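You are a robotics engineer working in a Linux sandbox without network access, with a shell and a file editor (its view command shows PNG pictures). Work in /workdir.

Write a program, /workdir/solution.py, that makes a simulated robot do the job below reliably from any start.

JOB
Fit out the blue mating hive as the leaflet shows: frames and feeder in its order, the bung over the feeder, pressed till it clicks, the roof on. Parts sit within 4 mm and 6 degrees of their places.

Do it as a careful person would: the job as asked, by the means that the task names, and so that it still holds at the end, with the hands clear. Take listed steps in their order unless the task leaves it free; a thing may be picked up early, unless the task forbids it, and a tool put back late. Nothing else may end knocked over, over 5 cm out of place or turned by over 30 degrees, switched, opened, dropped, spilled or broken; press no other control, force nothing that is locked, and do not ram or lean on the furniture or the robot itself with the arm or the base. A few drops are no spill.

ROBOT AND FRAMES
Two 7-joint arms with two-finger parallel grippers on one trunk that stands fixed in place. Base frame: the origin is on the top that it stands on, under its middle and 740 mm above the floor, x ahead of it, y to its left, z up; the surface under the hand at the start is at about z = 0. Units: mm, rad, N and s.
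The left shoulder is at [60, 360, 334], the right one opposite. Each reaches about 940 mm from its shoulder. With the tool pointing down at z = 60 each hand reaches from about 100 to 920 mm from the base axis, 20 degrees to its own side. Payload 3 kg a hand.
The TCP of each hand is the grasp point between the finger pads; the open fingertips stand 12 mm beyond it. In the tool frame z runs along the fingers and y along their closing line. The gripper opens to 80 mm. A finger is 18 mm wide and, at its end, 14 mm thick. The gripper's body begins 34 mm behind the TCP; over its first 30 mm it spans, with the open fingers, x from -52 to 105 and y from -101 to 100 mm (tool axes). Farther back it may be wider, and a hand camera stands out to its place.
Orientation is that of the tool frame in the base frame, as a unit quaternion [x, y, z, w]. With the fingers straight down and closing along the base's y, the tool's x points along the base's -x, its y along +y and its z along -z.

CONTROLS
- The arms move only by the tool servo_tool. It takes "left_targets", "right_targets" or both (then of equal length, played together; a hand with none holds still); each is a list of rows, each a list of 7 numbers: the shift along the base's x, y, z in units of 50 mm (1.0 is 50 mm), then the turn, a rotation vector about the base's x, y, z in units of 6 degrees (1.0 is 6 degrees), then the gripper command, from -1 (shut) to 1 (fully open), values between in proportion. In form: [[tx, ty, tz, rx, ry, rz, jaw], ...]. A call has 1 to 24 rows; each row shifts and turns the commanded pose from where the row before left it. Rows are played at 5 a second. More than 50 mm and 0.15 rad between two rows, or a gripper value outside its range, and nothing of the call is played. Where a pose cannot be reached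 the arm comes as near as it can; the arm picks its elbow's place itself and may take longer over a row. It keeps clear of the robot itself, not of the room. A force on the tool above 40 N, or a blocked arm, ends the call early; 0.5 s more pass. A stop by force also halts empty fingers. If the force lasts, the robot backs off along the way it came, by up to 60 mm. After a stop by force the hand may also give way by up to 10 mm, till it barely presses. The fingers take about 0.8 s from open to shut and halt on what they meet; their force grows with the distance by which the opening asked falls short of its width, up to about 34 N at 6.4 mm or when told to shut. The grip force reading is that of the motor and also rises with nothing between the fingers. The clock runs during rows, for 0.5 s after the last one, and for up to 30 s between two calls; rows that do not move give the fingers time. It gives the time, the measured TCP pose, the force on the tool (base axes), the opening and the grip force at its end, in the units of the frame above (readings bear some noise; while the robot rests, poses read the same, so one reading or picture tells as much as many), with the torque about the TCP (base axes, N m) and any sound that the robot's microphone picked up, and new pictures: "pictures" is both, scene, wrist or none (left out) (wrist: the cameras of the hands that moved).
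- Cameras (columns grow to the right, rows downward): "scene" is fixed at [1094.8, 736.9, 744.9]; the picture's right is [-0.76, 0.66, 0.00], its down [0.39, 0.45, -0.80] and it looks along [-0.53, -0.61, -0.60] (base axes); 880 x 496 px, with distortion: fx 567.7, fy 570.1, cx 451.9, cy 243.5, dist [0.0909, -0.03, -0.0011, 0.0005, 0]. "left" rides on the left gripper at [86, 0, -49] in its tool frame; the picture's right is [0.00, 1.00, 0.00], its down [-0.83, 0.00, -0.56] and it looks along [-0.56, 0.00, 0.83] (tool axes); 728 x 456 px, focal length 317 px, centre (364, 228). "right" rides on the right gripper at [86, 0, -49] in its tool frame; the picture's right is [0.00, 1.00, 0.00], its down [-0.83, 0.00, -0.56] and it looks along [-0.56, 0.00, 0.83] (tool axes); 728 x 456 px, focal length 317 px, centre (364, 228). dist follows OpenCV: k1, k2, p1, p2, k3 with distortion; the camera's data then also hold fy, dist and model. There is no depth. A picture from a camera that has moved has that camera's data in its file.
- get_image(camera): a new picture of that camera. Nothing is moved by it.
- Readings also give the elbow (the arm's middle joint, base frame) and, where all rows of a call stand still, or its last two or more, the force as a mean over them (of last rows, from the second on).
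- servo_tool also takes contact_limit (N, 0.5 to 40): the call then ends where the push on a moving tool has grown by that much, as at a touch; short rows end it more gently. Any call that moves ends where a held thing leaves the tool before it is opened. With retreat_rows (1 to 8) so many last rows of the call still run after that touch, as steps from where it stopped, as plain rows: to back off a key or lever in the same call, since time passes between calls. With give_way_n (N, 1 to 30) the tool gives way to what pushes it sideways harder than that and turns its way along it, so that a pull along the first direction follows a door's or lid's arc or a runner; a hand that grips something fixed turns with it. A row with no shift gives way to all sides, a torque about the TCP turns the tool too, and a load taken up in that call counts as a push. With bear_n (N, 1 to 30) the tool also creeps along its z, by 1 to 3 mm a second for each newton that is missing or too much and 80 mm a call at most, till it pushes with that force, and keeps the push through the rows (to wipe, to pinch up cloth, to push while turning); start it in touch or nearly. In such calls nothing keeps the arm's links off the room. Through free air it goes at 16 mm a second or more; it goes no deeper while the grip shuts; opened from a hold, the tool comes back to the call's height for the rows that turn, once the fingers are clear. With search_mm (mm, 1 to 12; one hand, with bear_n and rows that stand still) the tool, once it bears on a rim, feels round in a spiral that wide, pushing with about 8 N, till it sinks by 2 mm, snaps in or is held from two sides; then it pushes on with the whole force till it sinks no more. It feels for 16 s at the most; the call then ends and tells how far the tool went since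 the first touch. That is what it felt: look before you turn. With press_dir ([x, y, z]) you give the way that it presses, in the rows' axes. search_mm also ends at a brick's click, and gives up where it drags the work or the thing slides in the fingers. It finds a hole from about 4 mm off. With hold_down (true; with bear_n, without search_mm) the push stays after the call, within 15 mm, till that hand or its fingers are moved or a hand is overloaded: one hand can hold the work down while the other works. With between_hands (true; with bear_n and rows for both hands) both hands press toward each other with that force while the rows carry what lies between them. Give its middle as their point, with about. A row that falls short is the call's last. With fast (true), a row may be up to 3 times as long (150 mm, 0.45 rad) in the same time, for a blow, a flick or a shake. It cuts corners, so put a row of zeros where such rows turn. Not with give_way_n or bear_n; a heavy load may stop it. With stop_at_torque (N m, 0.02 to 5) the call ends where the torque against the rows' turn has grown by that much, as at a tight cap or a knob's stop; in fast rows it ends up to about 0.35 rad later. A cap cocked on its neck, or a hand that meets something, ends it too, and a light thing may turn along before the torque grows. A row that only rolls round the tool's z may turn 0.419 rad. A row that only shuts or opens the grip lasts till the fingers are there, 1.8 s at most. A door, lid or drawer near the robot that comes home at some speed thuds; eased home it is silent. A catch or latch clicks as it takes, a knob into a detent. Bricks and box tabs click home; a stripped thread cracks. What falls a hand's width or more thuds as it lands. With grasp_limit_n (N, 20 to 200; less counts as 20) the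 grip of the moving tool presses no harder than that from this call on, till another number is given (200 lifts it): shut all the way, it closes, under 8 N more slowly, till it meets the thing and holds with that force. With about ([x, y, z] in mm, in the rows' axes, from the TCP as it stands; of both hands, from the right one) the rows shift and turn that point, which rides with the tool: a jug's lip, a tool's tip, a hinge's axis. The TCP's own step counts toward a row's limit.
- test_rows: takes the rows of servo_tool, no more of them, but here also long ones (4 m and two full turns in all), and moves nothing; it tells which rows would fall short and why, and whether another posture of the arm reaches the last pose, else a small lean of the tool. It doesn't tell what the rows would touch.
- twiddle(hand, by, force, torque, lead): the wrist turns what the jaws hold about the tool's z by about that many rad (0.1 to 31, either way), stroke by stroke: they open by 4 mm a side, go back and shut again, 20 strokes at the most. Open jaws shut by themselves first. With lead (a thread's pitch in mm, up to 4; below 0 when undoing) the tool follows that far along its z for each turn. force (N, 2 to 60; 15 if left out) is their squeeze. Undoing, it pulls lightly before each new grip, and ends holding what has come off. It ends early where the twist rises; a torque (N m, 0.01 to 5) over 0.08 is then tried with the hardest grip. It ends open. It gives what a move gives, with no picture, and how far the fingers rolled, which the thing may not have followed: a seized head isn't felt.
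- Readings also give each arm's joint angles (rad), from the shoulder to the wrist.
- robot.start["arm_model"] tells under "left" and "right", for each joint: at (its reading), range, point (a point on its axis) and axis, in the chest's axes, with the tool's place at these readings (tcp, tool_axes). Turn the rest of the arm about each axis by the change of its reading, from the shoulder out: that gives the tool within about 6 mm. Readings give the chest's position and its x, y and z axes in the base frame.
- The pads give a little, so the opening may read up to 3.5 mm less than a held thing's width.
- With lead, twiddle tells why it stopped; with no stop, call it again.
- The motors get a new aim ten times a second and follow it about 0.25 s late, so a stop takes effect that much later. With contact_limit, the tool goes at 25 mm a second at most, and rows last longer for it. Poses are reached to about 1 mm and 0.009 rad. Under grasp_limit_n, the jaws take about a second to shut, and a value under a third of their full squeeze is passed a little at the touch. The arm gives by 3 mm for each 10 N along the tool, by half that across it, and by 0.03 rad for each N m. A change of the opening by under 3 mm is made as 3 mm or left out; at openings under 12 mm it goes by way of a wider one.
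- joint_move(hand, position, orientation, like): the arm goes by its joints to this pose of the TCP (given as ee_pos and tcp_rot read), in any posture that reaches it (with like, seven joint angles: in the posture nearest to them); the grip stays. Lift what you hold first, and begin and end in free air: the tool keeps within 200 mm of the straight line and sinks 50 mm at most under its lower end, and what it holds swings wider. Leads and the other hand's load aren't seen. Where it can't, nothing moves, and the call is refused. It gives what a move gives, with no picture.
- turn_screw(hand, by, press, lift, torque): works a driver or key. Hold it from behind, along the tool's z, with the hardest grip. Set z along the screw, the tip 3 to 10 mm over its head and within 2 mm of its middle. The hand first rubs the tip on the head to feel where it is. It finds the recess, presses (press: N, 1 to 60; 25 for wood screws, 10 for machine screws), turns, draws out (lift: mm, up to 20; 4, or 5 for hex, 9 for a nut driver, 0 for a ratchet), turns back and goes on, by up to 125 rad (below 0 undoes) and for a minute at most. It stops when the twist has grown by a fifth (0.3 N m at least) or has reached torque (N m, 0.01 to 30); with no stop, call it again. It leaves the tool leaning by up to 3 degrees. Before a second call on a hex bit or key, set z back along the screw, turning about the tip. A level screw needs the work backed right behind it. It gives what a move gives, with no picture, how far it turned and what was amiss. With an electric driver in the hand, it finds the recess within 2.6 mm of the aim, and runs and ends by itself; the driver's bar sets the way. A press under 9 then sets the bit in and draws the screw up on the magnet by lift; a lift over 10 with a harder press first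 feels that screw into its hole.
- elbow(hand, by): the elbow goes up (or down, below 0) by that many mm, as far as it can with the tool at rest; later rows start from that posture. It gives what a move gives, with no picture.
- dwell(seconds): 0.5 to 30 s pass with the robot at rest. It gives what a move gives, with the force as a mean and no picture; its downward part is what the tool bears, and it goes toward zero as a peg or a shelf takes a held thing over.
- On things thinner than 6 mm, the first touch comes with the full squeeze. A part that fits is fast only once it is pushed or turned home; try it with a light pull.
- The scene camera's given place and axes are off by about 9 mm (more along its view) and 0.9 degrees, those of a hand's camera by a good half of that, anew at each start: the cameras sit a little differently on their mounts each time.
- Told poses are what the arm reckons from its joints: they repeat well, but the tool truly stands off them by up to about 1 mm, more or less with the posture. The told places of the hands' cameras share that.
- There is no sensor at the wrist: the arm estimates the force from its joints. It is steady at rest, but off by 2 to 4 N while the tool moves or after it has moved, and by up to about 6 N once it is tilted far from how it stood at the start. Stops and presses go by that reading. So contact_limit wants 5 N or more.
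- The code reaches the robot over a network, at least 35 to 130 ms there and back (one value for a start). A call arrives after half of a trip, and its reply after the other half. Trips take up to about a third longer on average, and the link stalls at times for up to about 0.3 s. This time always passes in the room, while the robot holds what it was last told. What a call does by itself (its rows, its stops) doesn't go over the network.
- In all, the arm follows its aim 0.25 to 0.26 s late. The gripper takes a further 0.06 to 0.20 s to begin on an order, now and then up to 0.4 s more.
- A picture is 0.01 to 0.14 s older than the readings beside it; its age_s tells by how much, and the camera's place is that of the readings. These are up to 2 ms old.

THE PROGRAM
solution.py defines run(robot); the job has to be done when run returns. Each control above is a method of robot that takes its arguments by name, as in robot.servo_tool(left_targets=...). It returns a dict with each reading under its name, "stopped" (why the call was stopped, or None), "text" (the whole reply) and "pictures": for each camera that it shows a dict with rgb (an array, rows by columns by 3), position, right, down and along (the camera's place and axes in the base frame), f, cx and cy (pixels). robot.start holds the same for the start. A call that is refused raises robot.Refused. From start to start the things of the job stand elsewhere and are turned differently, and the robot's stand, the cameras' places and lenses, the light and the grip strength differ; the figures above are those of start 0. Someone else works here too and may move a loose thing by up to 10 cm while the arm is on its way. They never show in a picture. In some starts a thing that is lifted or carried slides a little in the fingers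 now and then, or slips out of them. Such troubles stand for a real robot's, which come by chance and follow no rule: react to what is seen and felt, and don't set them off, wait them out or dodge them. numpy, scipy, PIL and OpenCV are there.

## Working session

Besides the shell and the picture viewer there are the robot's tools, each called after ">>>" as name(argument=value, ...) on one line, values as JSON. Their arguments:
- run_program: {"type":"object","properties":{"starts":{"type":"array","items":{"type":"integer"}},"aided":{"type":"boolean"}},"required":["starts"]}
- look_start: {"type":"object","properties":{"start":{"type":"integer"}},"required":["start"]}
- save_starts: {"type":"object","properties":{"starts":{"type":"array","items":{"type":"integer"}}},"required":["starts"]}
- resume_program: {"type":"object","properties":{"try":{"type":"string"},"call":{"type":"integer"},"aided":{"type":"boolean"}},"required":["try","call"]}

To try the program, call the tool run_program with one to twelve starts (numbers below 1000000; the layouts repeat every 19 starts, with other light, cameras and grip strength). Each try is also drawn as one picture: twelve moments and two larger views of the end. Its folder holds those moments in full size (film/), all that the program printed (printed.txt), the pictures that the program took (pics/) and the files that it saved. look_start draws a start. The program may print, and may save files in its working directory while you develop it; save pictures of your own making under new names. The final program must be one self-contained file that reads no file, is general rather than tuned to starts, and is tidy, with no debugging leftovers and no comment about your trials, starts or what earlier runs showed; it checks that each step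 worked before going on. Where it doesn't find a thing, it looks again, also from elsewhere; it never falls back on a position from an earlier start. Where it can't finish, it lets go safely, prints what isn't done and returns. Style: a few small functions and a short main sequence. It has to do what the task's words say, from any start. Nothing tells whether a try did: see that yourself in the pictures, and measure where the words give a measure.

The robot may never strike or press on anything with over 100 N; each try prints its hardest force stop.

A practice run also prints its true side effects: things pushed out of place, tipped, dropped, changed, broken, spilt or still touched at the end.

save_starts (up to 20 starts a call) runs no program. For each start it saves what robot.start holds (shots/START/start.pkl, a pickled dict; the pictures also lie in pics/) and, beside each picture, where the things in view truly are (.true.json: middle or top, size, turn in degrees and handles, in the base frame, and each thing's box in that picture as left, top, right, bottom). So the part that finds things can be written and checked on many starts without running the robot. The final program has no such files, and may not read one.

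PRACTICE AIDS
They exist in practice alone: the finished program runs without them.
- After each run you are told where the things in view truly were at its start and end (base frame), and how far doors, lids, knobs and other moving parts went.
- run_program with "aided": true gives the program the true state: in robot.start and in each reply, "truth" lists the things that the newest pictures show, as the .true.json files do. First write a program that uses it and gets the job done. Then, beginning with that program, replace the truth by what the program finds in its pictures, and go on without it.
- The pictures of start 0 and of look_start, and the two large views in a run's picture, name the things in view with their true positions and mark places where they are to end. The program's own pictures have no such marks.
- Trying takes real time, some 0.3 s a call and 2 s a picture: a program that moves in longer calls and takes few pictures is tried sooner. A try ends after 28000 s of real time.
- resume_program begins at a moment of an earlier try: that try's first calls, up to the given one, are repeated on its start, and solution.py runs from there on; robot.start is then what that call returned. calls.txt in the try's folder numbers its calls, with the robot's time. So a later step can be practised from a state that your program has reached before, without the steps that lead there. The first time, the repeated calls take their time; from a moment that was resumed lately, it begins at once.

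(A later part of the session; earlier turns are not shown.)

```bash
cd /workdir; cat src/s5_job.py
```

```text
# ---------------------------------------------------------------- finding things

LOOSE = (5, 5, 2, 1, 1, 5)            # spreads of a pose: of a thing that was roughly seen,
ASKEW = (5, 5, 4, 7, 7, 5)            # of one that may lean on something,
STANDING = (8, 8, .2, .05, .05, 3)    # of the hive on the table,
KNOWN = (2, 2, .6, .12, .12, .8)      # of a thing that was seen from near by,
PLACED = (1.5, 1, 1.5, 1, 1, 3)       # of a part that was let go in its host,
HELD = (1.5, .1, 1, .15, 1, .12)      # and of a part between the fingers, in the tool's axes
NEAR, FAR = (8, 5, 3, 2), (22, 14, 8, 5, 3, 2)
LOOKOUTS = [(x, y, 470) for x in (540, 400) for y in (150, 520, -250)]


class Bench:
    """Both arms and the kit. One arm works at a time; the other waits at its side."""

    def __init__(self, robot):
        self.arms = [Arm(robot, 'left'), Arm(robot, 'right')]
        self.kit = Kit()

    def park(self, arm):
        home = tool(320, 600 * arm.side, 430, arm.easy_yaw((320, 600 * arm.side)))
        if not close(arm.T, home, 30, 30):
            arm.travel(home, self.kit)

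    def use(self, arm):
        self.park(self.arms[arm is self.arms[0]])
        return arm

    def look_down(self, x, y, distance=380, arm=None):
        """A view of a place on the table from above."""
        arm = arm or self.arms[int(y < -60)]
        poses = [arm.aimed((x, y, 0), distance, yaw, lean) for lean in (30, 15, 0) for yaw in (0, -60 * arm.side)]
        arm.set_opening(80)
        self.use(arm).travel(max(poses, key=lambda T: min(arm.ease(T), 15)), self.kit)
        return arm.look()


def best(marked):
    return max(marked, key=lambda pair: pair[0], default=(0, None))


def rate(kit, views, thing, T, sigma=LOOSE, reaches=(5, 3, 2)):
    """Fits a thing near the pose T; gives a mark from 0 to 1 and the fitted pose."""
    (shape, lie), blockers = thing.form(T), kit.placed(thing)
    guess = Guess(shape, T @ inv(lie), sigma)
    fit(views, [guess], blockers, reaches)
    if any(norm(at[:3, 3] - guess.T[:3, 3]) < 8 and other.colour == shape.colour for other, at in blockers):
        return 0, T
    probes = apply(guess.T, top_probes(shape)[0])
    looks = [(1 + tint(view, shape, guess.T, blockers)) / 2
             * min(1, .5 + .6 * view.shows(probes, view.eye, blockers).mean()) for view in views]
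    return guess.support * np.mean(looks), guess.T @ lie


def candidates(kit, view, thing):
    """Poses at which a thing that stands on its mat may be in this view."""
    if thing in kit.frames[:-1]:
        return [kit.frames[-1].T @ pose(40 * k) for k in range(-5, 6)]
    heights = [thing.floor + error for error in ((0, -12, 12) if view.slack[0] > 1 else (0,))]
    found = [T for z in heights for T in search(view, thing.shape, z, view.area, thing.turn, 5)]
    if thing is kit.stand:
        for T in search(view, BUNG, kit.bung.floor, view.area, 1, 3):
            found += search(view, STAND, 0, T[:2, 3:] + (-60, 60), 360, 2)
    if thing in (kit.stand, kit.crown):
        found += [T @ pose(yaw=180) for T in found]
    if thing is kit.bung:
        found.append(kit.stand.T @ pose(-50, 0, thing.floor))
    return found


def spot(kit, views, thing):
    return best(rate(kit, [view], thing, T) for view in views for T in candidates(kit, view, thing))


def look_again(bench, T):
    """A view of a place from one side."""
    x, y, z = T[:3, 3]
    return bench.look_down(x, y + 110 * np.sign(y - 200), 360)


def find(bench, thing, views):
    """Finds a thing in the given views or from other places; a doubtful match gets a closer look."""
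    for views in chain([views], ([bench.look_down(*place)] for place in LOOKOUTS)):
        mark, T = spot(bench.kit, views, thing)
        if .45 < mark < .74:
            again, other = spot(bench.kit, [look_again(bench, T)], thing)
            mark, T = (mark + again) / 2 + .12 if again and close(T, other, 6, 360) else again, other
        if mark > .66:
            return thing.put(T)
    raise Setback(f'the {thing.name} is not to be seen')


def sightings(kit, view, part, place):
    """The best matches for a part that may lie in any way, on the table or on things, about a place."""
    area = np.reshape(place[:2], (2, 1)) + (-200, 200)
    found = [part.T, part.flat(), *(part.outside(seat, 0) for seat in part.seats())]
    found += search(view, part.shape, part.floor, area, part.turn, 4)
    for (shape, lie), ground in product(part.forms(), (5, 60, 158)):
        turn = part.turn if shape is part.shape else 360
        found += [T @ lie for T in search(view, shape, ground - shape.corners[:, 2].min(), area, turn, 3)]
    if part is kit.crown:
        found += [T @ pose(yaw=180) for T in found]
    return sorted((rate(kit, [view], part, T) for T in found), key=lambda match: -match[0])[:5]


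def triangulate(kit, views, part, starts):
    """Fits a part in views from two sides, which tell how high it lies and how it leans."""
    mark, T = best(rate(kit, views, part, T, LOOSE, reaches) for T in starts for reaches in (NEAR, FAR))
    mark += .04
    for _ in range(2):
        middle = pose(*apply(T, part.shape.middle))
        tipped = [middle @ pose(pitch=pitch, roll=roll) @ inv(middle) @ T
                  for pitch, roll in ((0, 0), (18, 0), (-18, 0), (0, 18), (0, -18))]
        mark, T = best([(mark, T), *(rate(kit, views, part, T, ASKEW, (12, *NEAR)) for T in [*tipped, *starts])])
        starts = []
    return mark, T


def track_down(bench, part):
    """Finds a part that was moved or has fallen: where it was last known to be, else all over the table."""
    for place in [part.T[:2, 3], *LOOKOUTS]:
        first = bench.look_down(*place)
        matches = sightings(bench.kit, first, part, place)
        mark, T = matches[0]
        if mark > .4:
            second = look_again(bench, T)
            matches += sightings(bench.kit, second, part, T[:2, 3])
            mark, T = triangulate(bench.kit, [first, second], part, [T for _, T in matches])
        if mark > .62:
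            part.astray = False
            return part.put(T)
    raise Setback(f'the {part.name} is not to be seen')


def measure(kit, view, thing, starts, sigma=LOOSE):
    """Fits a thing that is expected near one of these poses; gives the share of its edges found and the pose."""
    fits, shifts = [], [(0, 0, NEAR), (0, 0, FAR), (7, 0, NEAR), (-7, 0, NEAR), (0, 7, NEAR), (0, -7, NEAR)]
    for (x, y, reaches), T in product(shifts, starts):
        guess = Guess(thing.shape, pose(x, y) @ T, sigma, pose(*T[:3, 3]))
        fit([view], [guess], kit.placed(thing), reaches)
        fits.append((guess.support, guess.T))
        if guess.support > .85:
            break
    return best(fits)


def refresh(bench, thing, arm=None):
    """Measures a thing that lies flat anew."""
    view = bench.look_down(*thing.T[:2, 3], 420, arm)
    support, T = measure(bench.kit, view, thing, [thing.flat()], STANDING)
    if support > .65:
        thing.put(T)
    else:
        find(bench, thing, [view])


def calibrate(bench, arm, overview):
    """Measures how the camera truly sits on the hand, from views of the hive from several sides."""
    hive, views = bench.kit.hive, [overview]
    middle = apply(hive.T, [0, 0, 100])
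    for turn, wish in ((90, 0), (0, 25), (-90, -5)):
        poses = [arm.aimed(middle, 320, arm.easy_yaw(middle) + turn * arm.side, lean)
                 for lean in sorted(range(-25, 45, 5), key=lambda lean: abs(lean - wish))]
        bench.use(arm).travel(max(poses, key=lambda T: min(arm.ease(T), 25)), bench.kit)
        views.append(arm.look())

    def trial(offset, turn):
        mount = arm.mount @ pose(z=offset[2])
        for view in views:
            view.eye = view.tool @ mount
        guess = Guess(hive.shape, pose(*hive.T[:2, 3] + offset[:2], hive.floor, heading(hive.T) + turn), STANDING)
        mount = mount @ fit(views, [guess], reaches=(16, 10, 6, 4, 3, 2))
        return 2 * guess.found - guess.sought, (guess, mount)

    spread = np.diag([9, 9, 14])
    for offsets in ([(0, 0, 0)], [*spread, *-spread], [*spread, *-spread]):
        guess, arm.mount = best(trial(offset, turn) for offset in offsets for turn in (0, 180))[1]
        hive.put(guess.T)
        if guess.support > .85:
            break
    if guess.support < .7:
        raise Setback(f'the {arm.name} camera could not be calibrated')
    overview.eye = overview.tool @ arm.mount
    arm.slack = overview.slack = (.5, .15)


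def survey(bench):
    """Calibrates both cameras and finds all things."""
    kit, views = bench.kit, []
    for arm, y in zip(bench.arms[::-1], (-230, 340)):
        arm.travel(arm.aimed((510, y, 0), 540, 0, 30), kit)
        views.append(arm.look())
    find(bench, kit.hive, views)
    for arm, view in zip(bench.arms[::-1], views):
        calibrate(bench, arm, view)
    for thing in (kit.stand, kit.frames[-1], *kit.parts):
        if thing.local is None:
            find(bench, thing, views)
    kit.mat = apply(kit.slide.T, SLIDE.middle)[:2]
    for frame in kit.frames:
        kit.things.append(Thing('rack', RACK_BAY, 0, 180))
        kit.things[-1].put(frame.T)


# ---------------------------------------------------------------- taking and putting

def room_about(kit, part, points):
    """How far points keep from other things. Over a fallen part the hand leans far, so it also shuns the leaflet."""
    return min(kit.room(points, part), 30 if part.upright() else (points @ (1, 0, .33)).min() - 340)


def hand_room(kit, part, handle, T):
    """How much room the hand has at this pose; the fingers need less than its body."""
    body, tips = apply(T, HAND.points), apply(T, finger_points(handle.opening))
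    return min(room_about(kit, part, body), kit.room(tips, part) + 8, body[:, 2].min() - 10, tilt(T) - 115)


def canted(angle):
    """A sideways tilt of the tool about its pads."""
    return pose(z=8) @ pose(roll=angle) @ pose(z=-8)


def levelled(T):
    """The tool turned so that it closes along a level line; a part that leans sideways follows the fingers."""
    return T @ canted(tool_angles(T)[2])


def plan(bench, part, handles, goals):
    """The best way to take a part to one of the goals, each a list of poses: (arm, handle, hold, cant), its index."""
    kit, choices = bench.kit, []
    handles = [handle for handle in handles if (handle.fallen or part.shape) is part.form(part.T)[0]]
    for handle, (dislike, hold) in ((handle, hold) for handle in handles for hold in handle.holds()):
        starts = {cant: levelled(part.T @ hold) @ canted(cant) for cant in handle.cants}
        rooms = {cant: hand_room(kit, part, handle, T) for cant, T in starts.items()}
        cant = max(rooms, key=lambda cant: min(rooms[cant], 7) - abs(cant) / 20)
        start = starts[cant]
        for k, goal in enumerate(goals if rooms[cant] > 3 else []):
            room = min(rooms[cant], *(hand_room(kit, part, handle, T @ hold) for T in goal))
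            way = step_between(part.T, goal[0])
            for arm in bench.arms if room > -4 else []:
                poses = start, raised(start, 60), *(T @ hold for T in goal)
                ease = min(min(arm.ease(T), 2 * room_about(kit, part, arm.wrist(T)) - 12) for T in poses)
                mark = 2 * min(room, 14) + min(ease, 30) - dislike - (norm(way[:2]) + norm(way[3:])) / 30
                if ease > 0:
                    choices.append((mark + 5 * (arm.side > 0), ((arm, handle, hold, canted(cant)), k)))
    return best(choices)[1]


def confirm(bench, arm, part):
    """Measures a part from close by; tells whether it is about where it was expected."""
    view, expected = arm.look(), part.T
    starts = [expected, part.flat()] if part.upright() else [expected]
    support, T = measure(bench.kit, view, part, starts)
    if support < .7:
        support, T = best([(support + .05, T), measure(bench.kit, view, part, starts, ASKEW)])
    if support < .6:
        track_down(bench, part)
        return False
    part.put(T @ pose(yaw=heading(inv(T) @ expected)) if part.turn == 1 else T)
    return close(expected, part.T, 12, 8)


def take(bench, part, arm, handle, hold, cant):
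    """Takes a part and lifts it; tells False where it has been moved."""
    arm.handle, arm.clicked = handle, False
    arm.set_opening(handle.opening)
    bench.use(arm).travel(raised(levelled(part.T @ hold) @ cant, 60), bench.kit)
    if not confirm(bench, arm, part):
        return False
    grasp = levelled(part.T @ hold) @ cant
    arm.move(raised(grasp, 35))
    if arm.feel(grasp, 5) > (9 if handle.tips[2] < 3 else 3):    # low fingertips may land on a mat's edge
        arm.move(raised(arm.T, 50))
        raise Setback(f'something is in the way of the {part.name}')
    arm.fingers(0)
    if abs(arm.opening - handle.width + .5) > 2.5:
        let_go(arm)
        raise Setback(f'the fingers missed the {part.name}')
    if part.home is None or handle.fallen or part.T[2, 3] < part.floor + 25:
        part.home = part.T
    arm.load = part
    part.put(arm.T @ centred(inv(arm.T @ inv(cant)) @ part.T, hold), arm)
    arm.follow([raised(arm.T, 5), *arm.line(raised(arm.T, 10), raised(levelled(arm.T), 24), 15, 6)])
    return True


def centred(grip, hold):
    """The part's pose in the tool's axes once the fingers have shut and squared it."""
    x, _, z, _, pitch, _ = step_between(np.eye(4), grip @ hold)
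    return pose(x, 0, z, pitch=pitch) @ inv(hold)


def release(arm):
    if arm.load:
        arm.load.put(arm.load.T)
        arm.load = None
    arm.fingers(arm.handle.opening)


def let_go(arm):
    """Opens the fingers and lifts the hand off the part."""
    release(arm)
    arm.move(raised(arm.T, 60) @ pose(z=-10))


def set_down(bench, arm, part, goal):
    """Stands the held part at a pose, or on what it meets there."""
    target = goal @ inv(part.local)
    arm.travel(raised(target, 25 + part.droop), bench.kit)
    above = arm.feel(raised(target, -1), 2.5, 7)
    if part.droop and above > 6:    # it hangs nose down, and lies flat as it is drawn backward
        arm.feel(pose(*goal[:3, 1] * -above) @ target, 2, 15)
    let_go(arm)


def shift(bench, part, *choices):
    """Lays a part at one of the poses in the first of these lists that has one within reach."""
    for _ in range(3):
        plans = ((plan(bench, part, part.handles, [[T] for T in goals]), goals) for goals in choices)
        (grip, k), goals = next((found for found in plans if found[0]), ((None, None), None))
        if not grip:
            break
        if take(bench, part, *grip):
            return set_down(bench, grip[0], part, goals[k])
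    raise Setback(f'the {part.name} cannot be taken')


def free_places(kit, part, turn, yaws):
    """Poses for a part that is turned like this: on the slide's mat or, while that is taken, on the crown board."""
    spots = [(*kit.mat + (0, aside), 10) for aside in (0, 45, 90)]
    if part is not kit.slide and kit.slide.parent is None:
        spots = apply(kit.crown.T, [(-85, 0, 8), (75, 0, 8)])
    poses = (pose(*spot, yaw) @ part.shape.lying(turn) for spot, yaw in product(spots, yaws))
    return [T for T in poses if kit.room(apply(raised(T, 8), part.shape.points), part) > 5]


def stand_up(bench, part):
    """Turns a fallen part upright, or from its back on its side. Where room is short, it is only brought out."""
    lie = part.form(part.T)[1]
    turn = (90 if tilt(lie) > 120 else 0) - tilt(lie)
    turned = (free_places(bench.kit, part, pose(pitch=turn + rest) @ lie, range(0, 360, 30)) for rest in (0, 15))
    shift(bench, part, *turned, free_places(bench.kit, part, lie, (0, -45, -90)))
    track_down(bench, part)


# ---------------------------------------------------------------- fitting

NUDGES = [(0, 0, 0), (.5, .8, 1), (-.5, -.8, -1), (-1, 1.2, 2), (1, -1.2, -2)]


def line_up(kit, arm, part):
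    """Measures the held part and its host in one picture; tells whether the host is where it was."""
    view, trials = arm.look(), []
    for sunk, looser in ((0, 1), (3, 1.5), (6, 1.5), (0, 4)):
        held = Guess(part.shape, raised(part.T, -sunk), np.multiply(HELD, looser), arm.T)
        host = Guess(part.host.shape, part.host.flat(), np.multiply(KNOWN, (looser, looser, 1, 1, 1, looser)))
        fit([view], [held, host], kit.placed(part, part.host), FAR if looser > 2 else (12, *NEAR))
        trials.append((held.support + host.support - looser / 25, (held, host)))
        if min(held.support, host.support) > .78:
            break
    held, host = best(trials)[1]
    if held.support < .53:
        arm.move(raised(arm.T, 40))
        raise Setback(f'the {part.name} has shifted in the fingers')
    part.put(held.T, arm)
    if host.support > .55:
        part.host.put(host.T, part.host.parent)
    return host.support > .55 or host.sought < 30


def enter_corner_first(arm, part, seat):
    """Lowers one corner of a snug board into its host, draws it into the host's corner and levels it."""
    corner = pose(*part.shape.corners.max(0)[:2])
    steps = (-3, 13, 2, 4), (-3, 3, 2, 4), (2.5, 3, 2, 4), (2.5, 3, 0, 4), (2.5, 3, 0, 0), (1, -1, 0, 0)
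    poses = [part.outside(seat, height) @ corner @ pose(aside, aside, 0, 0, pitch, -roll) @ inv(part.local @ corner)
             for aside, height, pitch, roll in steps]
    arm.move(poses[0])
    arm.play([T for A, B in pairwise(poses) for T in [*arm.line(A, B, 2.5, 1), B]], contact_limit=14)


def enter_straight(arm, part, seat, nudge):
    """Moves the part in along its way, aside by the nudge; a peg that meets the rim feels round for its hole."""
    def target(distance):
        aside = part.host.T[:3, :3] @ (nudge * (1 - np.abs(part.way)))
        return pose(*aside) @ part.outside(seat, distance) @ inv(part.local)

    arm.move(target(part.stops[1] - 3))
    arm.feel(target(max(part.depth - 8, part.short, 1)), 1.8, 8)
    if part.peg and part.distance(seat) > part.depth - 3:
        arm.play([arm.T] * 3, bear_n=8, search_mm=3, press_dir=[0, 0, -1])
        return
    for force in (9, 12):
        if part.short + 1.5 < part.distance(seat) < part.depth - 3:
            arm.feel(target(part.short - .5), 4 if part.depth > 30 else 1.5, force)


def insert(kit, arm, part, seat):
    """Brings the held part to its seat; where it is blocked, it backs off and lines up anew."""
    far, near = part.stops
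    arm.travel(part.outside(seat, far) @ inv(part.local), kit)
    for nudge in NUDGES if line_up(kit, arm, part) else []:
        arm.move(part.outside(seat, near) @ inv(part.local), 20)
        line_up(kit, arm, part)
        if part is kit.crown:
            enter_corner_first(arm, part, seat)
        else:
            enter_straight(arm, part, seat, nudge)
        if arm.clicked or part.distance(seat) < part.short + (2.5 if part.short else 4.5):
            return
    arm.move(part.outside(seat, far) @ inv(part.local), 20)
    raise Setback(f'the {part.name} does not find its seat')


def press(arm, bung, seat):
    """Presses the held bung down and lets go of it; tells whether it clicked."""
    arm.play([arm.T] * 8, bear_n=30, press_dir=[0, 0, -1])
    for step in (1, 2):
        if not arm.clicked:
            arm.play(arm.line(arm.T, raised(arm.T, -16), step))
    let_go(arm)
    if arm.clicked:
        bung.put(bung.outside(seat, 0), bung.host)
    return arm.clicked


def push_home(bench, part, arm=None):
    """Pushes the end of a part's handle with the shut fingertips."""
    touch = raised(tool(0, part.shape.corners[:, 1].min() - 12, 2.5, 90, part.handles[0].leans[0]), 15)
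    start = part.outside(part.seat, part.distance(part.seat) + 8) @ touch
    if arm:
        release(arm)
        arm.move(start)
    else:
        arm = bench.use(max(bench.arms, key=lambda arm: arm.ease(start)))
        arm.travel(start, bench.kit)
    arm.fingers(0)
    arm.feel(part.outside(part.seat, -1) @ touch, 2, 12)
    arm.move(pose(*part.host.T[:3, :3] @ part.way * 10) @ arm.T)
    arm.move(raised(arm.T, 60))
    return seated(bench.kit, arm, part, part.seat)


def seated(kit, arm, part, seat):
    """Looks whether the part sits in its seat, and notes where it is."""
    view, guesses = arm.look(), []
    for distance in (0, 5, 10):
        own, host = Guess(part.shape, part.outside(seat, distance), PLACED), Guess(part.host.shape, part.host.T, KNOWN)
        fit([view], [own, host], kit.placed(part, part.host))
        guesses.append((own.support - distance / 150, (own, host)))
    own, host = best(guesses)[1]
    part.put(own.T)
    if own.support < .55:
        raise Setback(f'the {part.name} is not seen in its place')
    if host.support > .55:
        part.host.put(host.T, part.host.parent)
    return part.settle(3 if host.support > .55 else 8)


def clear_front(bench):
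    """Makes room for the slide: the hive's front turned outward, the block on the crown board."""
    kit = bench.kit
    hive, block, slide, crown = kit.hive, kit.block, kit.slide, kit.crown
    lane = np.mgrid[-85:86:10, -290:-100:10, 15:16].reshape(3, -1).T
    needed = np.vstack([lane, apply(block.seat @ pose(y=-block.short) @ block.hold(), HAND.points)])
    if abs(wrap(heading(hive.T) - 90)) > 20 or kit.room(apply(hive.T, needed), hive, block, slide) < -4:
        y = hive.T[1, 3]
        views = [bench.look_down(450, y + side, 450) for side in (-150, 120)]
        covered = covered_table(views, kit.placed(), ((270, 540), (y - 290, y + 290)))
        hand = apply(slide.T @ next(slide.handles[1].holds())[1], HAND.points)

        def free(T):
            room = min(kit.room(apply(T, needed), hive, block, slide) + 8, 3 * hive.shape.gap(T, covered),
                       kit.room(apply(T, hive.shape.corners), hive), hive.shape.gap(T, hand))
            return room - norm(T[:2, 3] - (400, y)) / 100

        places = (pose(x, y + dy, 0, 90) for x in range(360, 421, 5) for dy in range(-120, 121, 4))
        shift(bench, hive, [max(places, key=free)])
        refresh(bench, hive)
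    if block.shape.gap(block.T, apply(hive.T, lane)) < 5:
        refresh(bench, crown)
        shift(bench, block, free_places(kit, block, block.form(block.T)[1], [90]))


def plan_fitting(bench, part):
    goals = [[part.outside(seat, d) for d in (part.stops[0], part.short)] for seat in part.seats()]
    return plan(bench, part, part.handles[:1], goals)


def make_ready(bench, part):
    """Lays a part on the slide's mat, turned so that it can be taken with the hold that fits it in."""
    now, places = part.T, []
    for T in free_places(bench.kit, part, pose(), range(0, 181, 15)):
        part.put(T)
        if plan_fitting(bench, part):
            places.append(T)
    part.put(now)
    shift(bench, part, places)


def install(bench, part):
    """Takes a part to its seat and tells whether it sits there; False also where it was only made ready."""
    kit = bench.kit
    if part is not kit.bung and part.settle():
        return True
    if not part.upright():
        return stand_up(bench, part)
    if part.short:
        distance = part.distance(part.seat)
        if distance < part.depth - 3 and close(part.T, part.outside(part.seat, distance), 5, 8):
            return push_home(bench, part)
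    if part is kit.slide:
        clear_front(bench)
    choice = plan_fitting(bench, part)
    if not choice and part.short:
        return make_ready(bench, part)
    if not choice:
        raise Setback(f'the {part.name} cannot be taken')
    grip, k = choice
    arm, seat = grip[0], part.seats()[k]
    if part is kit.roof:
        refresh(bench, kit.hive, arm)
    if not take(bench, part, *grip):
        return False
    insert(kit, arm, part, seat)
    if part.short:
        return push_home(bench, part, arm)
    if part is kit.bung:
        return press(arm, part, seat)
    let_go(arm)
    return seated(kit, arm, part, seat)


def put_back(bench):
    """Stands what the hands hold where it was taken from or, failing that, on what lies beneath it."""
    for arm in bench.arms:
        if arm.load:
            with suppress(Setback):
                set_down(bench, arm, arm.load, arm.load.home)
        if arm.load:
            arm.feel(raised(arm.T, 15 - arm.T[2, 3]), 4, 7)
            let_go(arm)


def attempt(bench, part):
    """Installs a part; after a setback it looks for the hive and the part again and starts anew."""
    kit = bench.kit
    for _ in range(9):
        try:
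            if part.astray:
                put_back(bench)
                refresh(bench, kit.hive)
                for stray in filter(lambda other: other.astray, kit.parts[::-1]):
                    track_down(bench, stray)
            if install(bench, part):
                return
        except Setback as trouble:
            print(f'Trying again, as {trouble}.')
            part.astray = True
    raise Setback(f'the {part.name} would not go into its place')


def run(robot):
    bench = Bench(robot)
    to_do = list(bench.kit.parts)
    try:
        survey(bench)
        while to_do:
            attempt(bench, to_do[0])
            to_do.pop(0)
    except (Setback, robot.Refused) as trouble:
        print(f'Stopped, as {trouble}. Not fitted:', ', '.join(part.name for part in to_do))
    with suppress(Setback, robot.Refused):
        put_back(bench)
        for arm in bench.arms:
            bench.park(arm)
```

```bash
cd /workdir; cat src/s1_geom.py src/s2_parts.py
```

```text
"""Fits out the mating hive: floor slide, entrance block, frames, crown board, queen cage, bung, roof.

Things are found by fitting models of their edges to the hand cameras' pictures. A held part is lined
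up with its place in one picture that shows both. Poses are 4 x 4 matrices; units are mm and degrees.
"""
from bisect import bisect
from contextlib import suppress
from dataclasses import dataclass, field
from functools import cache
from itertools import chain, pairwise, product

import cv2
import numpy as np
from scipy.spatial import ConvexHull
from scipy.spatial.transform import Rotation

inv = np.linalg.inv
norm = np.linalg.norm


class Setback(Exception):
    """A step did not work."""


# ---------------------------------------------------------------- poses

def pose(x=0., y=0., z=0., yaw=0., pitch=0., roll=0.):
    T = np.eye(4)
    T[:3, :3] = Rotation.from_euler('ZYX', [yaw, pitch, roll], degrees=True).as_matrix()
    T[:3, 3] = x, y, z
    return T


def twist(step):
    """The pose for a shift and a rotation vector."""
    T = np.eye(4)
    T[:3, :3] = cv2.Rodrigues(np.radians(step[3:]))[0]
    T[:3, 3] = step[:3]
    return T


def step_between(A, B):
    """The shift and the rotation vector, in the base's axes, that lead from pose A to pose B."""
    turn = Rotation.from_matrix(B[:3, :3] @ A[:3, :3].T)
    return np.r_[B[:3, 3] - A[:3, 3], turn.as_rotvec(degrees=True)]


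def close(A, B, distance, angle):
    step = step_between(A, B)
    return norm(step[:3]) <= distance and norm(step[3:]) <= angle


def apply(T, points):
    return np.asarray(points, float) @ T[:3, :3].T + T[:3, 3]


def heading(T):
    return np.degrees(np.arctan2(T[1, 0], T[0, 0]))


def tilt(T):
    return np.degrees(np.arccos(np.clip(T[2, 2], -1, 1)))


def wrap(angle):
    return (angle + 180) % 360 - 180


def raised(T, height):
    return pose(z=height) @ T


DOWN = pose(pitch=180)


def tool(x, y, z, yaw=0., lean=0., roll=0.):
    """A tool pose. At yaw 0 the camera is on the robot's side; a lean above 0 lifts the camera."""
    return pose(x, y, z, yaw, lean, roll) @ DOWN


def tool_angles(T):
    return Rotation.from_matrix((T @ DOWN)[:3, :3]).as_euler('ZYX', degrees=True)


# ---------------------------------------------------------------- shapes

XY, XZ, YZ = (0, 1, 2), (0, 2, 1), (1, 2, 0)


def prism(outline, low, high, axes=XY):
    corners = np.zeros((2, len(outline), 3))
    corners[:, :, axes[:2]] = outline
    corners[:, :, axes[2]] = [[low], [high]]
    return corners


def rectangle(x0, x1, y0, y1):
    return [(x0, y0), (x1, y0), (x1, y1), (x0, y1)]


def circle(x, radius):
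    return [(x + radius * np.cos(a), radius * np.sin(a)) for a in np.arange(24) * np.pi / 12]


def tongue(half, length, cut_x, cut_y):
    """Outline of a plate whose leading corners are cut off."""
    right = [(half, 0), (half, length - cut_y), (half - cut_x, length)]
    return right + [(-x, y) for x, y in right[::-1]]


def box(x0, x1, y0, y1, z0, z1):
    return prism(rectangle(x0, x1, y0, y1), z0, z1)


def cone(low, high, low_radius, high_radius):
    return np.array([prism(circle(0, r), z, z)[0] for z, r in ((low, low_radius), (high, high_radius))])


def loop(outline, level, axes=XY):
    ring = prism(outline, level, level, axes)[0]
    return list(zip(ring, np.roll(ring, -1, 0)))


class Shape:
    """Convex solids, whose edges count where they form the outline, and lines that count on a face.

    Cores are solids that have no edges to look for but the given rims.
    """

    def __init__(self, solids, lines=(), colour=None, spacing=4., cores=(), rims=()):
        self.solids, self.lines, self.colour = solids, lines, colour
        bodies = [s.reshape(-1, 3) for s in [*solids, *cores]]
        self.corners = np.concatenate(bodies)
        self.middle = (self.corners.min(0) + self.corners.max(0)) / 2
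        self.radius = norm(self.corners[:, :2], axis=1).max()
        self.planes = [np.unique(ConvexHull(b).equations.round(6), axis=0) for b in bodies]
        edges = [(a, b, True) for a, b in lines] + [(a, b, False) for a, b in rims]
        for low, high in solids:
            for starts, ends in ((low, np.roll(low, -1, 0)), (high, np.roll(high, -1, 0)), (low, high)):
                edges += [(a, b, False) for a, b in zip(starts, ends)]
        samples = []
        for a, b, marked in edges:
            a, way = np.array(a, float), np.subtract(b, a)
            count = max(1, int(norm(way) / spacing))
            samples += [(a + way * (k + .5) / count, way / norm(way), marked) for k in range(count)]
        self.points, self.tangents, self.marked = map(np.array, zip(*samples))

    def entry(self, T, eye, targets):
        """How far along each ray from eye (0) to its target (1) the shape begins; inf for a miss."""
        back = inv(T)
        eye = apply(back, eye)
        rays = apply(back, targets) - eye
        first = np.full(len(rays), np.inf)
        for planes in self.planes:
            slope = planes[:, :3] @ rays.T + 1e-12
            cross = -(planes[:, :3] @ eye + planes[:, 3])[:, None] / slope
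            enter = np.where(slope < 0, cross, 0).max(0)
            leave = np.where(slope > 0, cross, np.inf).min(0)
            first = np.minimum(first, np.where(enter < leave, enter, np.inf))
        return first

    def tops(self, points):
        """The height of the shape over these points; -inf beside it."""
        return 1e6 * (1 - self.entry(np.eye(4), [0, 0, 1e6], points * [1, 1, 0]))

    def gap(self, T, points):
        """The least distance, up to 30, of the points from the shape and from the room beneath it."""
        corners = apply(T, self.corners)
        near = (points < corners.max(0) + 30).all(1) & (points[:, :2] > corners.min(0)[:2] - 30).all(1)
        local = apply(inv(T), points[near]).T
        sides = [p[p[:, :3] @ T[2, :3] > -.5] for p in self.planes]
        return min((p[:, :3] @ local + p[:, 3:]).max(0).min(initial=30) for p in sides)

    def lying(self, turn):
        """Its pose when it is turned like this and rests on the plane z = 0, its middle over the origin."""
        corners = apply(turn, self.corners)
        x, y, _ = (corners.min(0) + corners.max(0)) / 2
        return pose(-x, -y, -corners[:, 2].min()) @ turn


def hive_shape():
    walls = [box(-134, 134, -78, -69.3, 12, 157), box(-134, 134, 69.3, 78, 12, 157),
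             box(-134, -124.8, -78, 78, 12, 157), box(124.8, 134, -78, 78, 12, 157)]
    lining = [box(-134, 134, -78, -58, 12, 138), box(-134, 134, 58, 78, 12, 138), box(-134, 134, -78, 78, 12, 20),
              box(-134, -118, -78, 78, 12, 150), box(118, 134, -78, 78, 12, 150)]
    rim = loop(rectangle(-134, 134, -78, 78), 157) + loop(rectangle(-124.8, 124.8, -69.3, 69.3), 157)
    notches = [((x + side, 58 * end, 149.5), (x + side, 67.5 * end, 149.5))
               for x, side, end in product(range(-90, 91, 36), (-9.5, 9.5), (-1, 1))]
    landing = rectangle(28.4, 112, -95.5, -78)
    front = (loop(rectangle(-76.2, 76.2, 20.2, 29.5), -78, XZ) + loop(rectangle(34.6, 105.8, 44, 61.6), -78, XZ)[1:]
             + loop(landing, 38) + loop(landing, 44))
    return Shape(walls + [prism(landing, 38, 44)], rim + notches + front, 'blue', 4, lining)


def frame_shape(colour):
    bar, trough = rectangle(-9, 9, -67, 67), rectangle(-11.8, 11.8, -53, 53)
    solids, sides = [prism(bar, -10, 0)], loop(bar, 0)[1::2]
    if colour != 'green':
        return Shape(solids, sides, colour, 3, [box(-8, 8, -53, 53, -94, -10)])
    return Shape(solids, sides + loop(rectangle(-5.35, 5.35, -19.8, 19.8), 0), colour, 3,
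                 [prism(trough, -94, -11.5)], loop(trough, -11.5))


def crown_shape():
    lines = (loop(rectangle(-43, -29, -17.5, 17.5), 8) + loop(circle(90, 13), 8)
             + loop(rectangle(11.3, 25.8, -34, 34), 28) + loop(rectangle(-124, 124, -68.5, 68.5), 8))
    return Shape([box(-124, 124, -68.5, 68.5, 0, 8), box(11.3, 25.8, -34, 34, 8, 28)], lines, 'wood')


def fitted_crown_shape():
    """In the hive the board's outer edges cannot be told from the hive's, so its two openings stand for it."""
    slot, hole = rectangle(-43, -29, -17.5, 17.5), circle(90, 13)
    ring = [prism([a[:2], b[:2], d[:2], c[:2]], 0, 8) for (a, b), (c, d) in zip(loop(hole, 0), loop(circle(90, 25), 0))]
    bars = [box(*xs, -68.5, 68.5, 0, 8) for xs in ((-124, -43), (-29, 76), (104, 124))]
    rails = [box(-124, 124, *ys, 0, 8) for ys in ((-68.5, -17.5), (17.5, 68.5))]
    return Shape([], colour='wood', spacing=1.5, cores=[*ring, *bars, *rails, box(11.3, 25.8, -34, 34, 8, 28)],
                 rims=[edge for outline in (slot, hole) for z in (0, 8) for edge in loop(outline, z)])


def roof_shape():
    gable = [(-92, 22), (92, 22), (92, 24), (0, 57), (-92, 24)]
    lines = (loop(rectangle(-60, 60, -7.7, 7.7), 78) + [((-146, 0, 57), (146, 0, 57))]
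             + loop(gable, -146, YZ)[2:4] + loop(gable, 146, YZ)[2:4] + loop(rectangle(-146, 146, -92, 92), 24)[::2])
    return Shape([prism(gable, -146, 146, YZ), box(-60, 60, -7.7, 7.7, 54, 78), box(-140, 140, -86, 86, 0, 22)],
                 lines, 'metal')


SLIDE = Shape([prism(tongue(75.5, 130, 3.4, 8), 0, 7.2), box(-40, 40, -5, 0, 0, 13), box(-6, 6, -46, -5, 0, 21.5)],
              colour='white', spacing=3)
BLOCK = Shape([prism(tongue(35, 19, 2.6, 3), 9.5, 13), prism(tongue(35, 16.6, 2.6, 1), 9.5, 16),
               box(-35, 10, 0, 18.5, 0, 9.5), box(26, 35, 0, 18.5, 0, 9.5), box(-38.8, 38.8, -4, 0, 9.5, 20),
               box(-6, 6, -28.8, -4, 0, 17.8)], colour='red', spacing=2)
CAGE = Shape([box(-6.5, 6.5, -17, 17, 0, 52.5), box(-11, 11, -22, 22, 52.5, 55.4), box(-6.2, 6.2, -16, 16, 55.4, 72)],
             colour='orange', spacing=2)
BUNG = Shape([cone(0, 8, 11, 12.5), cone(8, 20, 17, 17), cone(20, 22, 17, 15.7)], loop(circle(0, 11), 0), 'brown', 2)
STAND = Shape([box(5, 75, -24, 24, 18, 66), box(-80, 80, -28, 28, 10, 18)],
              loop(rectangle(5, 75, -24, 24), 66) + loop(rectangle(-80, 80, -28, 28), 18), 'wood', 3)
RACK_BAY = Shape([box(-24, 24, -73, -54, -116, -6), box(-24, 24, 54, 73, -116, -6)])

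FINGER = Shape([box(-11, 11, -2, 17, -14, 14), prism([(3, -14), (17, -14), (33, -45), (3, -45)], -13, 13, YZ)])
HAND = Shape([box(-23, 23, -101, 101, -105, -34), box(-8, 8, -101, 101, -105, -34), box(-52, 32, -18, 18, -80, -42),
              box(70, 105, -15, 15, -85, -48), box(30, 70, -15, 15, -85, -60), box(-55, 55, -55, 55, -230, -105)],
             spacing=9)
WRIST = Shape([prism(circle(88, 55), -110, 110, XZ)], spacing=30)
FINGERTIP = Shape([box(-9, 9, 0, 14, -3, 12), box(-12, 12, 0, 29, -34, -22)], spacing=6)


# ---------------------------------------------------------------- things

@dataclass(eq=False)
class Handle:
    """Two faces by which a part is taken, in the axes of the ground that the part lies on."""
    tips: tuple                         # where the fingertips go
    width: float
    opening: float                      # of the fingers on their way to it
    yaws: tuple = (90, -90)
    leans: tuple = (0, 15, -15, 28)
    rises: tuple = (0,)                 # how much higher it may be gripped where room is short
    cants: tuple = (0,)                 # sideways tilts of the hand that the part follows when it is gripped
    lie: np.ndarray = field(default_factory=pose)
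    fallen: Shape = None                # the part as it lies, if that is not upright

    def holds(self):
        """Poses of the tool in the part's axes, each after how much it is disliked."""
        for yaw, lean, rise in product(self.yaws, self.leans, self.rises):
            length = 12 * np.cos(np.radians(lean)) + 9 * abs(np.sin(np.radians(lean)))
            hold = inv(self.lie) @ raised(tool(*self.tips, yaw, lean), length + rise)
            yield abs(lean) / 2 + 2 * rise + self.width / 2, hold


def fallen(shape, spin, pitch, pinch, width):
    """The handle at a point of a part that has fallen over."""
    lie = shape.lying(pose(pitch=pitch) @ pose(yaw=spin))
    x, _, z = apply(lie, pinch)
    solids, lines = [[apply(lie, piece) for piece in pieces] for pieces in (shape.solids, shape.lines)]
    return Handle((x, 0, max(2.5, z - 12)), width, width + 20, (0, 180), (62, 48, 35, 0, -28, -45), lie=lie,
                  fallen=Shape(solids, lines, shape.colour, 2))


@dataclass(eq=False)
class Thing:
    """Something on the table. Its pose T follows its parent, which is an arm, another thing or none."""
    name: str
    shape: Shape
    floor: float            # the height of its origin when it stands on its mat
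    turn: int               # the turn after which it looks the same
    handles: tuple = ()     # it is fitted by the first
    local = None
    parent = None

    @property
    def T(self):
        return self.local if self.parent is None else self.parent.T @ self.local

    def put(self, T, parent=None):
        self.parent, self.local = parent, T if parent is None else inv(parent.T) @ T

    def forms(self):
        """The ways in which it can lie, upright first: the shape that it has then, and its pose in that shape."""
        return [(self.shape, np.eye(4)), *((handle.fallen, handle.lie) for handle in self.handles if handle.fallen)]

    def form(self, T):
        return min(self.forms(), key=lambda form: tilt(T @ inv(form[1])))

    def upright(self):
        return self.form(self.T)[0] is self.shape

    def flat(self):
        return pose(*self.T[:2, 3], self.floor, heading(self.T))


@dataclass(eq=False)
class Part(Thing):
    """A thing that is fitted into its host."""
    host: Thing = None
    seat: np.ndarray = None
    depth: float = 0        # how far it goes into the host
    stops: tuple = ()       # two distances from the seat at which it is lined up
    way: tuple = (0, 0, 1)  # the way out of the host
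    short: float = 0        # the last of its way, which the fingertips push
    droop: float = 0        # how far it may swing down about its handle
    peg: bool = False       # it goes into a hole that can be felt for
    fitted: Shape = None    # what is seen of it in its seat, if that is not its shape
    home: np.ndarray = None
    astray: bool = False    # it has to be looked for

    def hold(self):
        return next(self.handles[0].holds())[1]

    def seats(self):
        return [self.seat @ pose(yaw=yaw) for yaw in range(0, 360, max(self.turn, 60)) if self.host]

    def outside(self, seat, distance):
        """Its pose at a distance before a seat."""
        return self.host.T @ pose(*np.multiply(self.way, distance)) @ seat

    def distance(self, seat):
        """How far it still has to go into its host."""
        return (apply(inv(self.host.T), self.T[:3, 3]) - seat[:3, 3]) @ self.way

    def settle(self, leeway=3):
        """Tells whether it is in its seat; if so, it goes with its host from now on."""
        for seat in self.seats():
            goal = self.outside(seat, 0)
            if abs(self.distance(seat)) < 2.5 and close(self.T, goal, leeway, 5):
                self.put(goal, self.host)
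                self.floor, self.shape = goal[2, 3], self.fitted or self.shape
                return True
        return False


def frame(hive, x, colour):
    name, grip = ('feeder', 10) if colour == 'green' else (f'{colour} frame', 13.5)
    bar = Handle((0, 0, -grip), 18, 23.5, rises=(0, grip - 8), cants=(0, 5, -5, 9, -9, 12, -12))
    return Part(name, frame_shape(colour), 116, 180, [bar], hive, pose(x, 0, 150), 8, (125, 24))


def drawer_handles(y, lean):
    """A hand gets a part into the hive's front at one lean only; elsewhere it is free."""
    return [Handle((0, y, 2.5), 12, 32, [90], [lean]), Handle((0, y, 2.5), 12, 32)]


class Kit:
    """The hive and its parts, as the leaflet shows them."""

    def __init__(self):
        hive = self.hive = Part('hive body', hive_shape(), 0, 180, [Handle((0, 68, 116), 20, 50, (0, 180))])
        self.slide = Part('floor slide', SLIDE, 10, 360, drawer_handles(-35, -20),
                          hive, pose(0, -78, 21.3), 130, (162, 139), (0, -1, 0), short=13, droop=30)
        handles = [*drawer_handles(-21, -28), Handle((0, -5, 2.5), 47.5, 66, (0, 180)),
                   *(fallen(BLOCK, -90, pitch, (0, -21, 9), 12) for pitch in (90, 163))]
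        self.block = Part('entrance block', BLOCK, 10, 360, handles,
                          hive, pose(70.2, -78, 44.8), 19, (48, 27), (0, -1, 0), short=13, droop=30)
        self.frames = [frame(hive, 36 * k - 90, colour)
                       for k, colour in enumerate(('yellow', 'brown', 'brown', 'yellow', 'yellow', 'green'))]
        self.crown = Part('crown board', crown_shape(), 10, 360, [Handle((18.5, 0, 11), 14.5, 36)],
                          hive, pose(z=150), 7, (100, 18), fitted=fitted_crown_shape())
        handles = [Handle((0, 0, 58), 12.4, 32), fallen(CAGE, 0, 85, (0, 0, 69), 32),
                   fallen(CAGE, 90, 84.5, (0, 0, 69), 12.4)]
        self.cage = Part('queen cage', CAGE, 11, 180, handles, self.crown, pose(-36, 0, -44.5), 52.5, (90, 62), peg=True)
        handles = [Handle((0, 0, 10.5), 34, 52, range(0, 360, 30)),
                   *(fallen(BUNG, 0, pitch, (0, 0, 15), 34) for pitch in (53, 90, 180))]
        self.bung = Part('bung', BUNG, 21, 1, handles, self.crown, pose(90), 8, (50, 20), peg=True)
        self.roof = Part('roof', roof_shape(), 11, 180, [Handle((0, 0, 60), 15.5, 36, (0, 180))],
                         hive, pose(z=147), 12, (60, 25))
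        self.parts = [self.slide, self.block, *self.frames, self.crown, self.cage, self.bung, self.roof]
        self.stand = Thing('stand', STAND, 0, 360)
        self.things = [hive, *self.parts, self.stand]
        self.mat = None     # where the slide lay at first

    def placed(self, *but):
        """Shape and pose of all things whose place is known."""
        return [(t.shape, t.T) for t in self.things if t.local is not None and t not in but]

    def room(self, points, *but):
        """How far the points keep from all things."""
        return min([30] + [shape.gap(T, points) for shape, T in self.placed(*but)])
```

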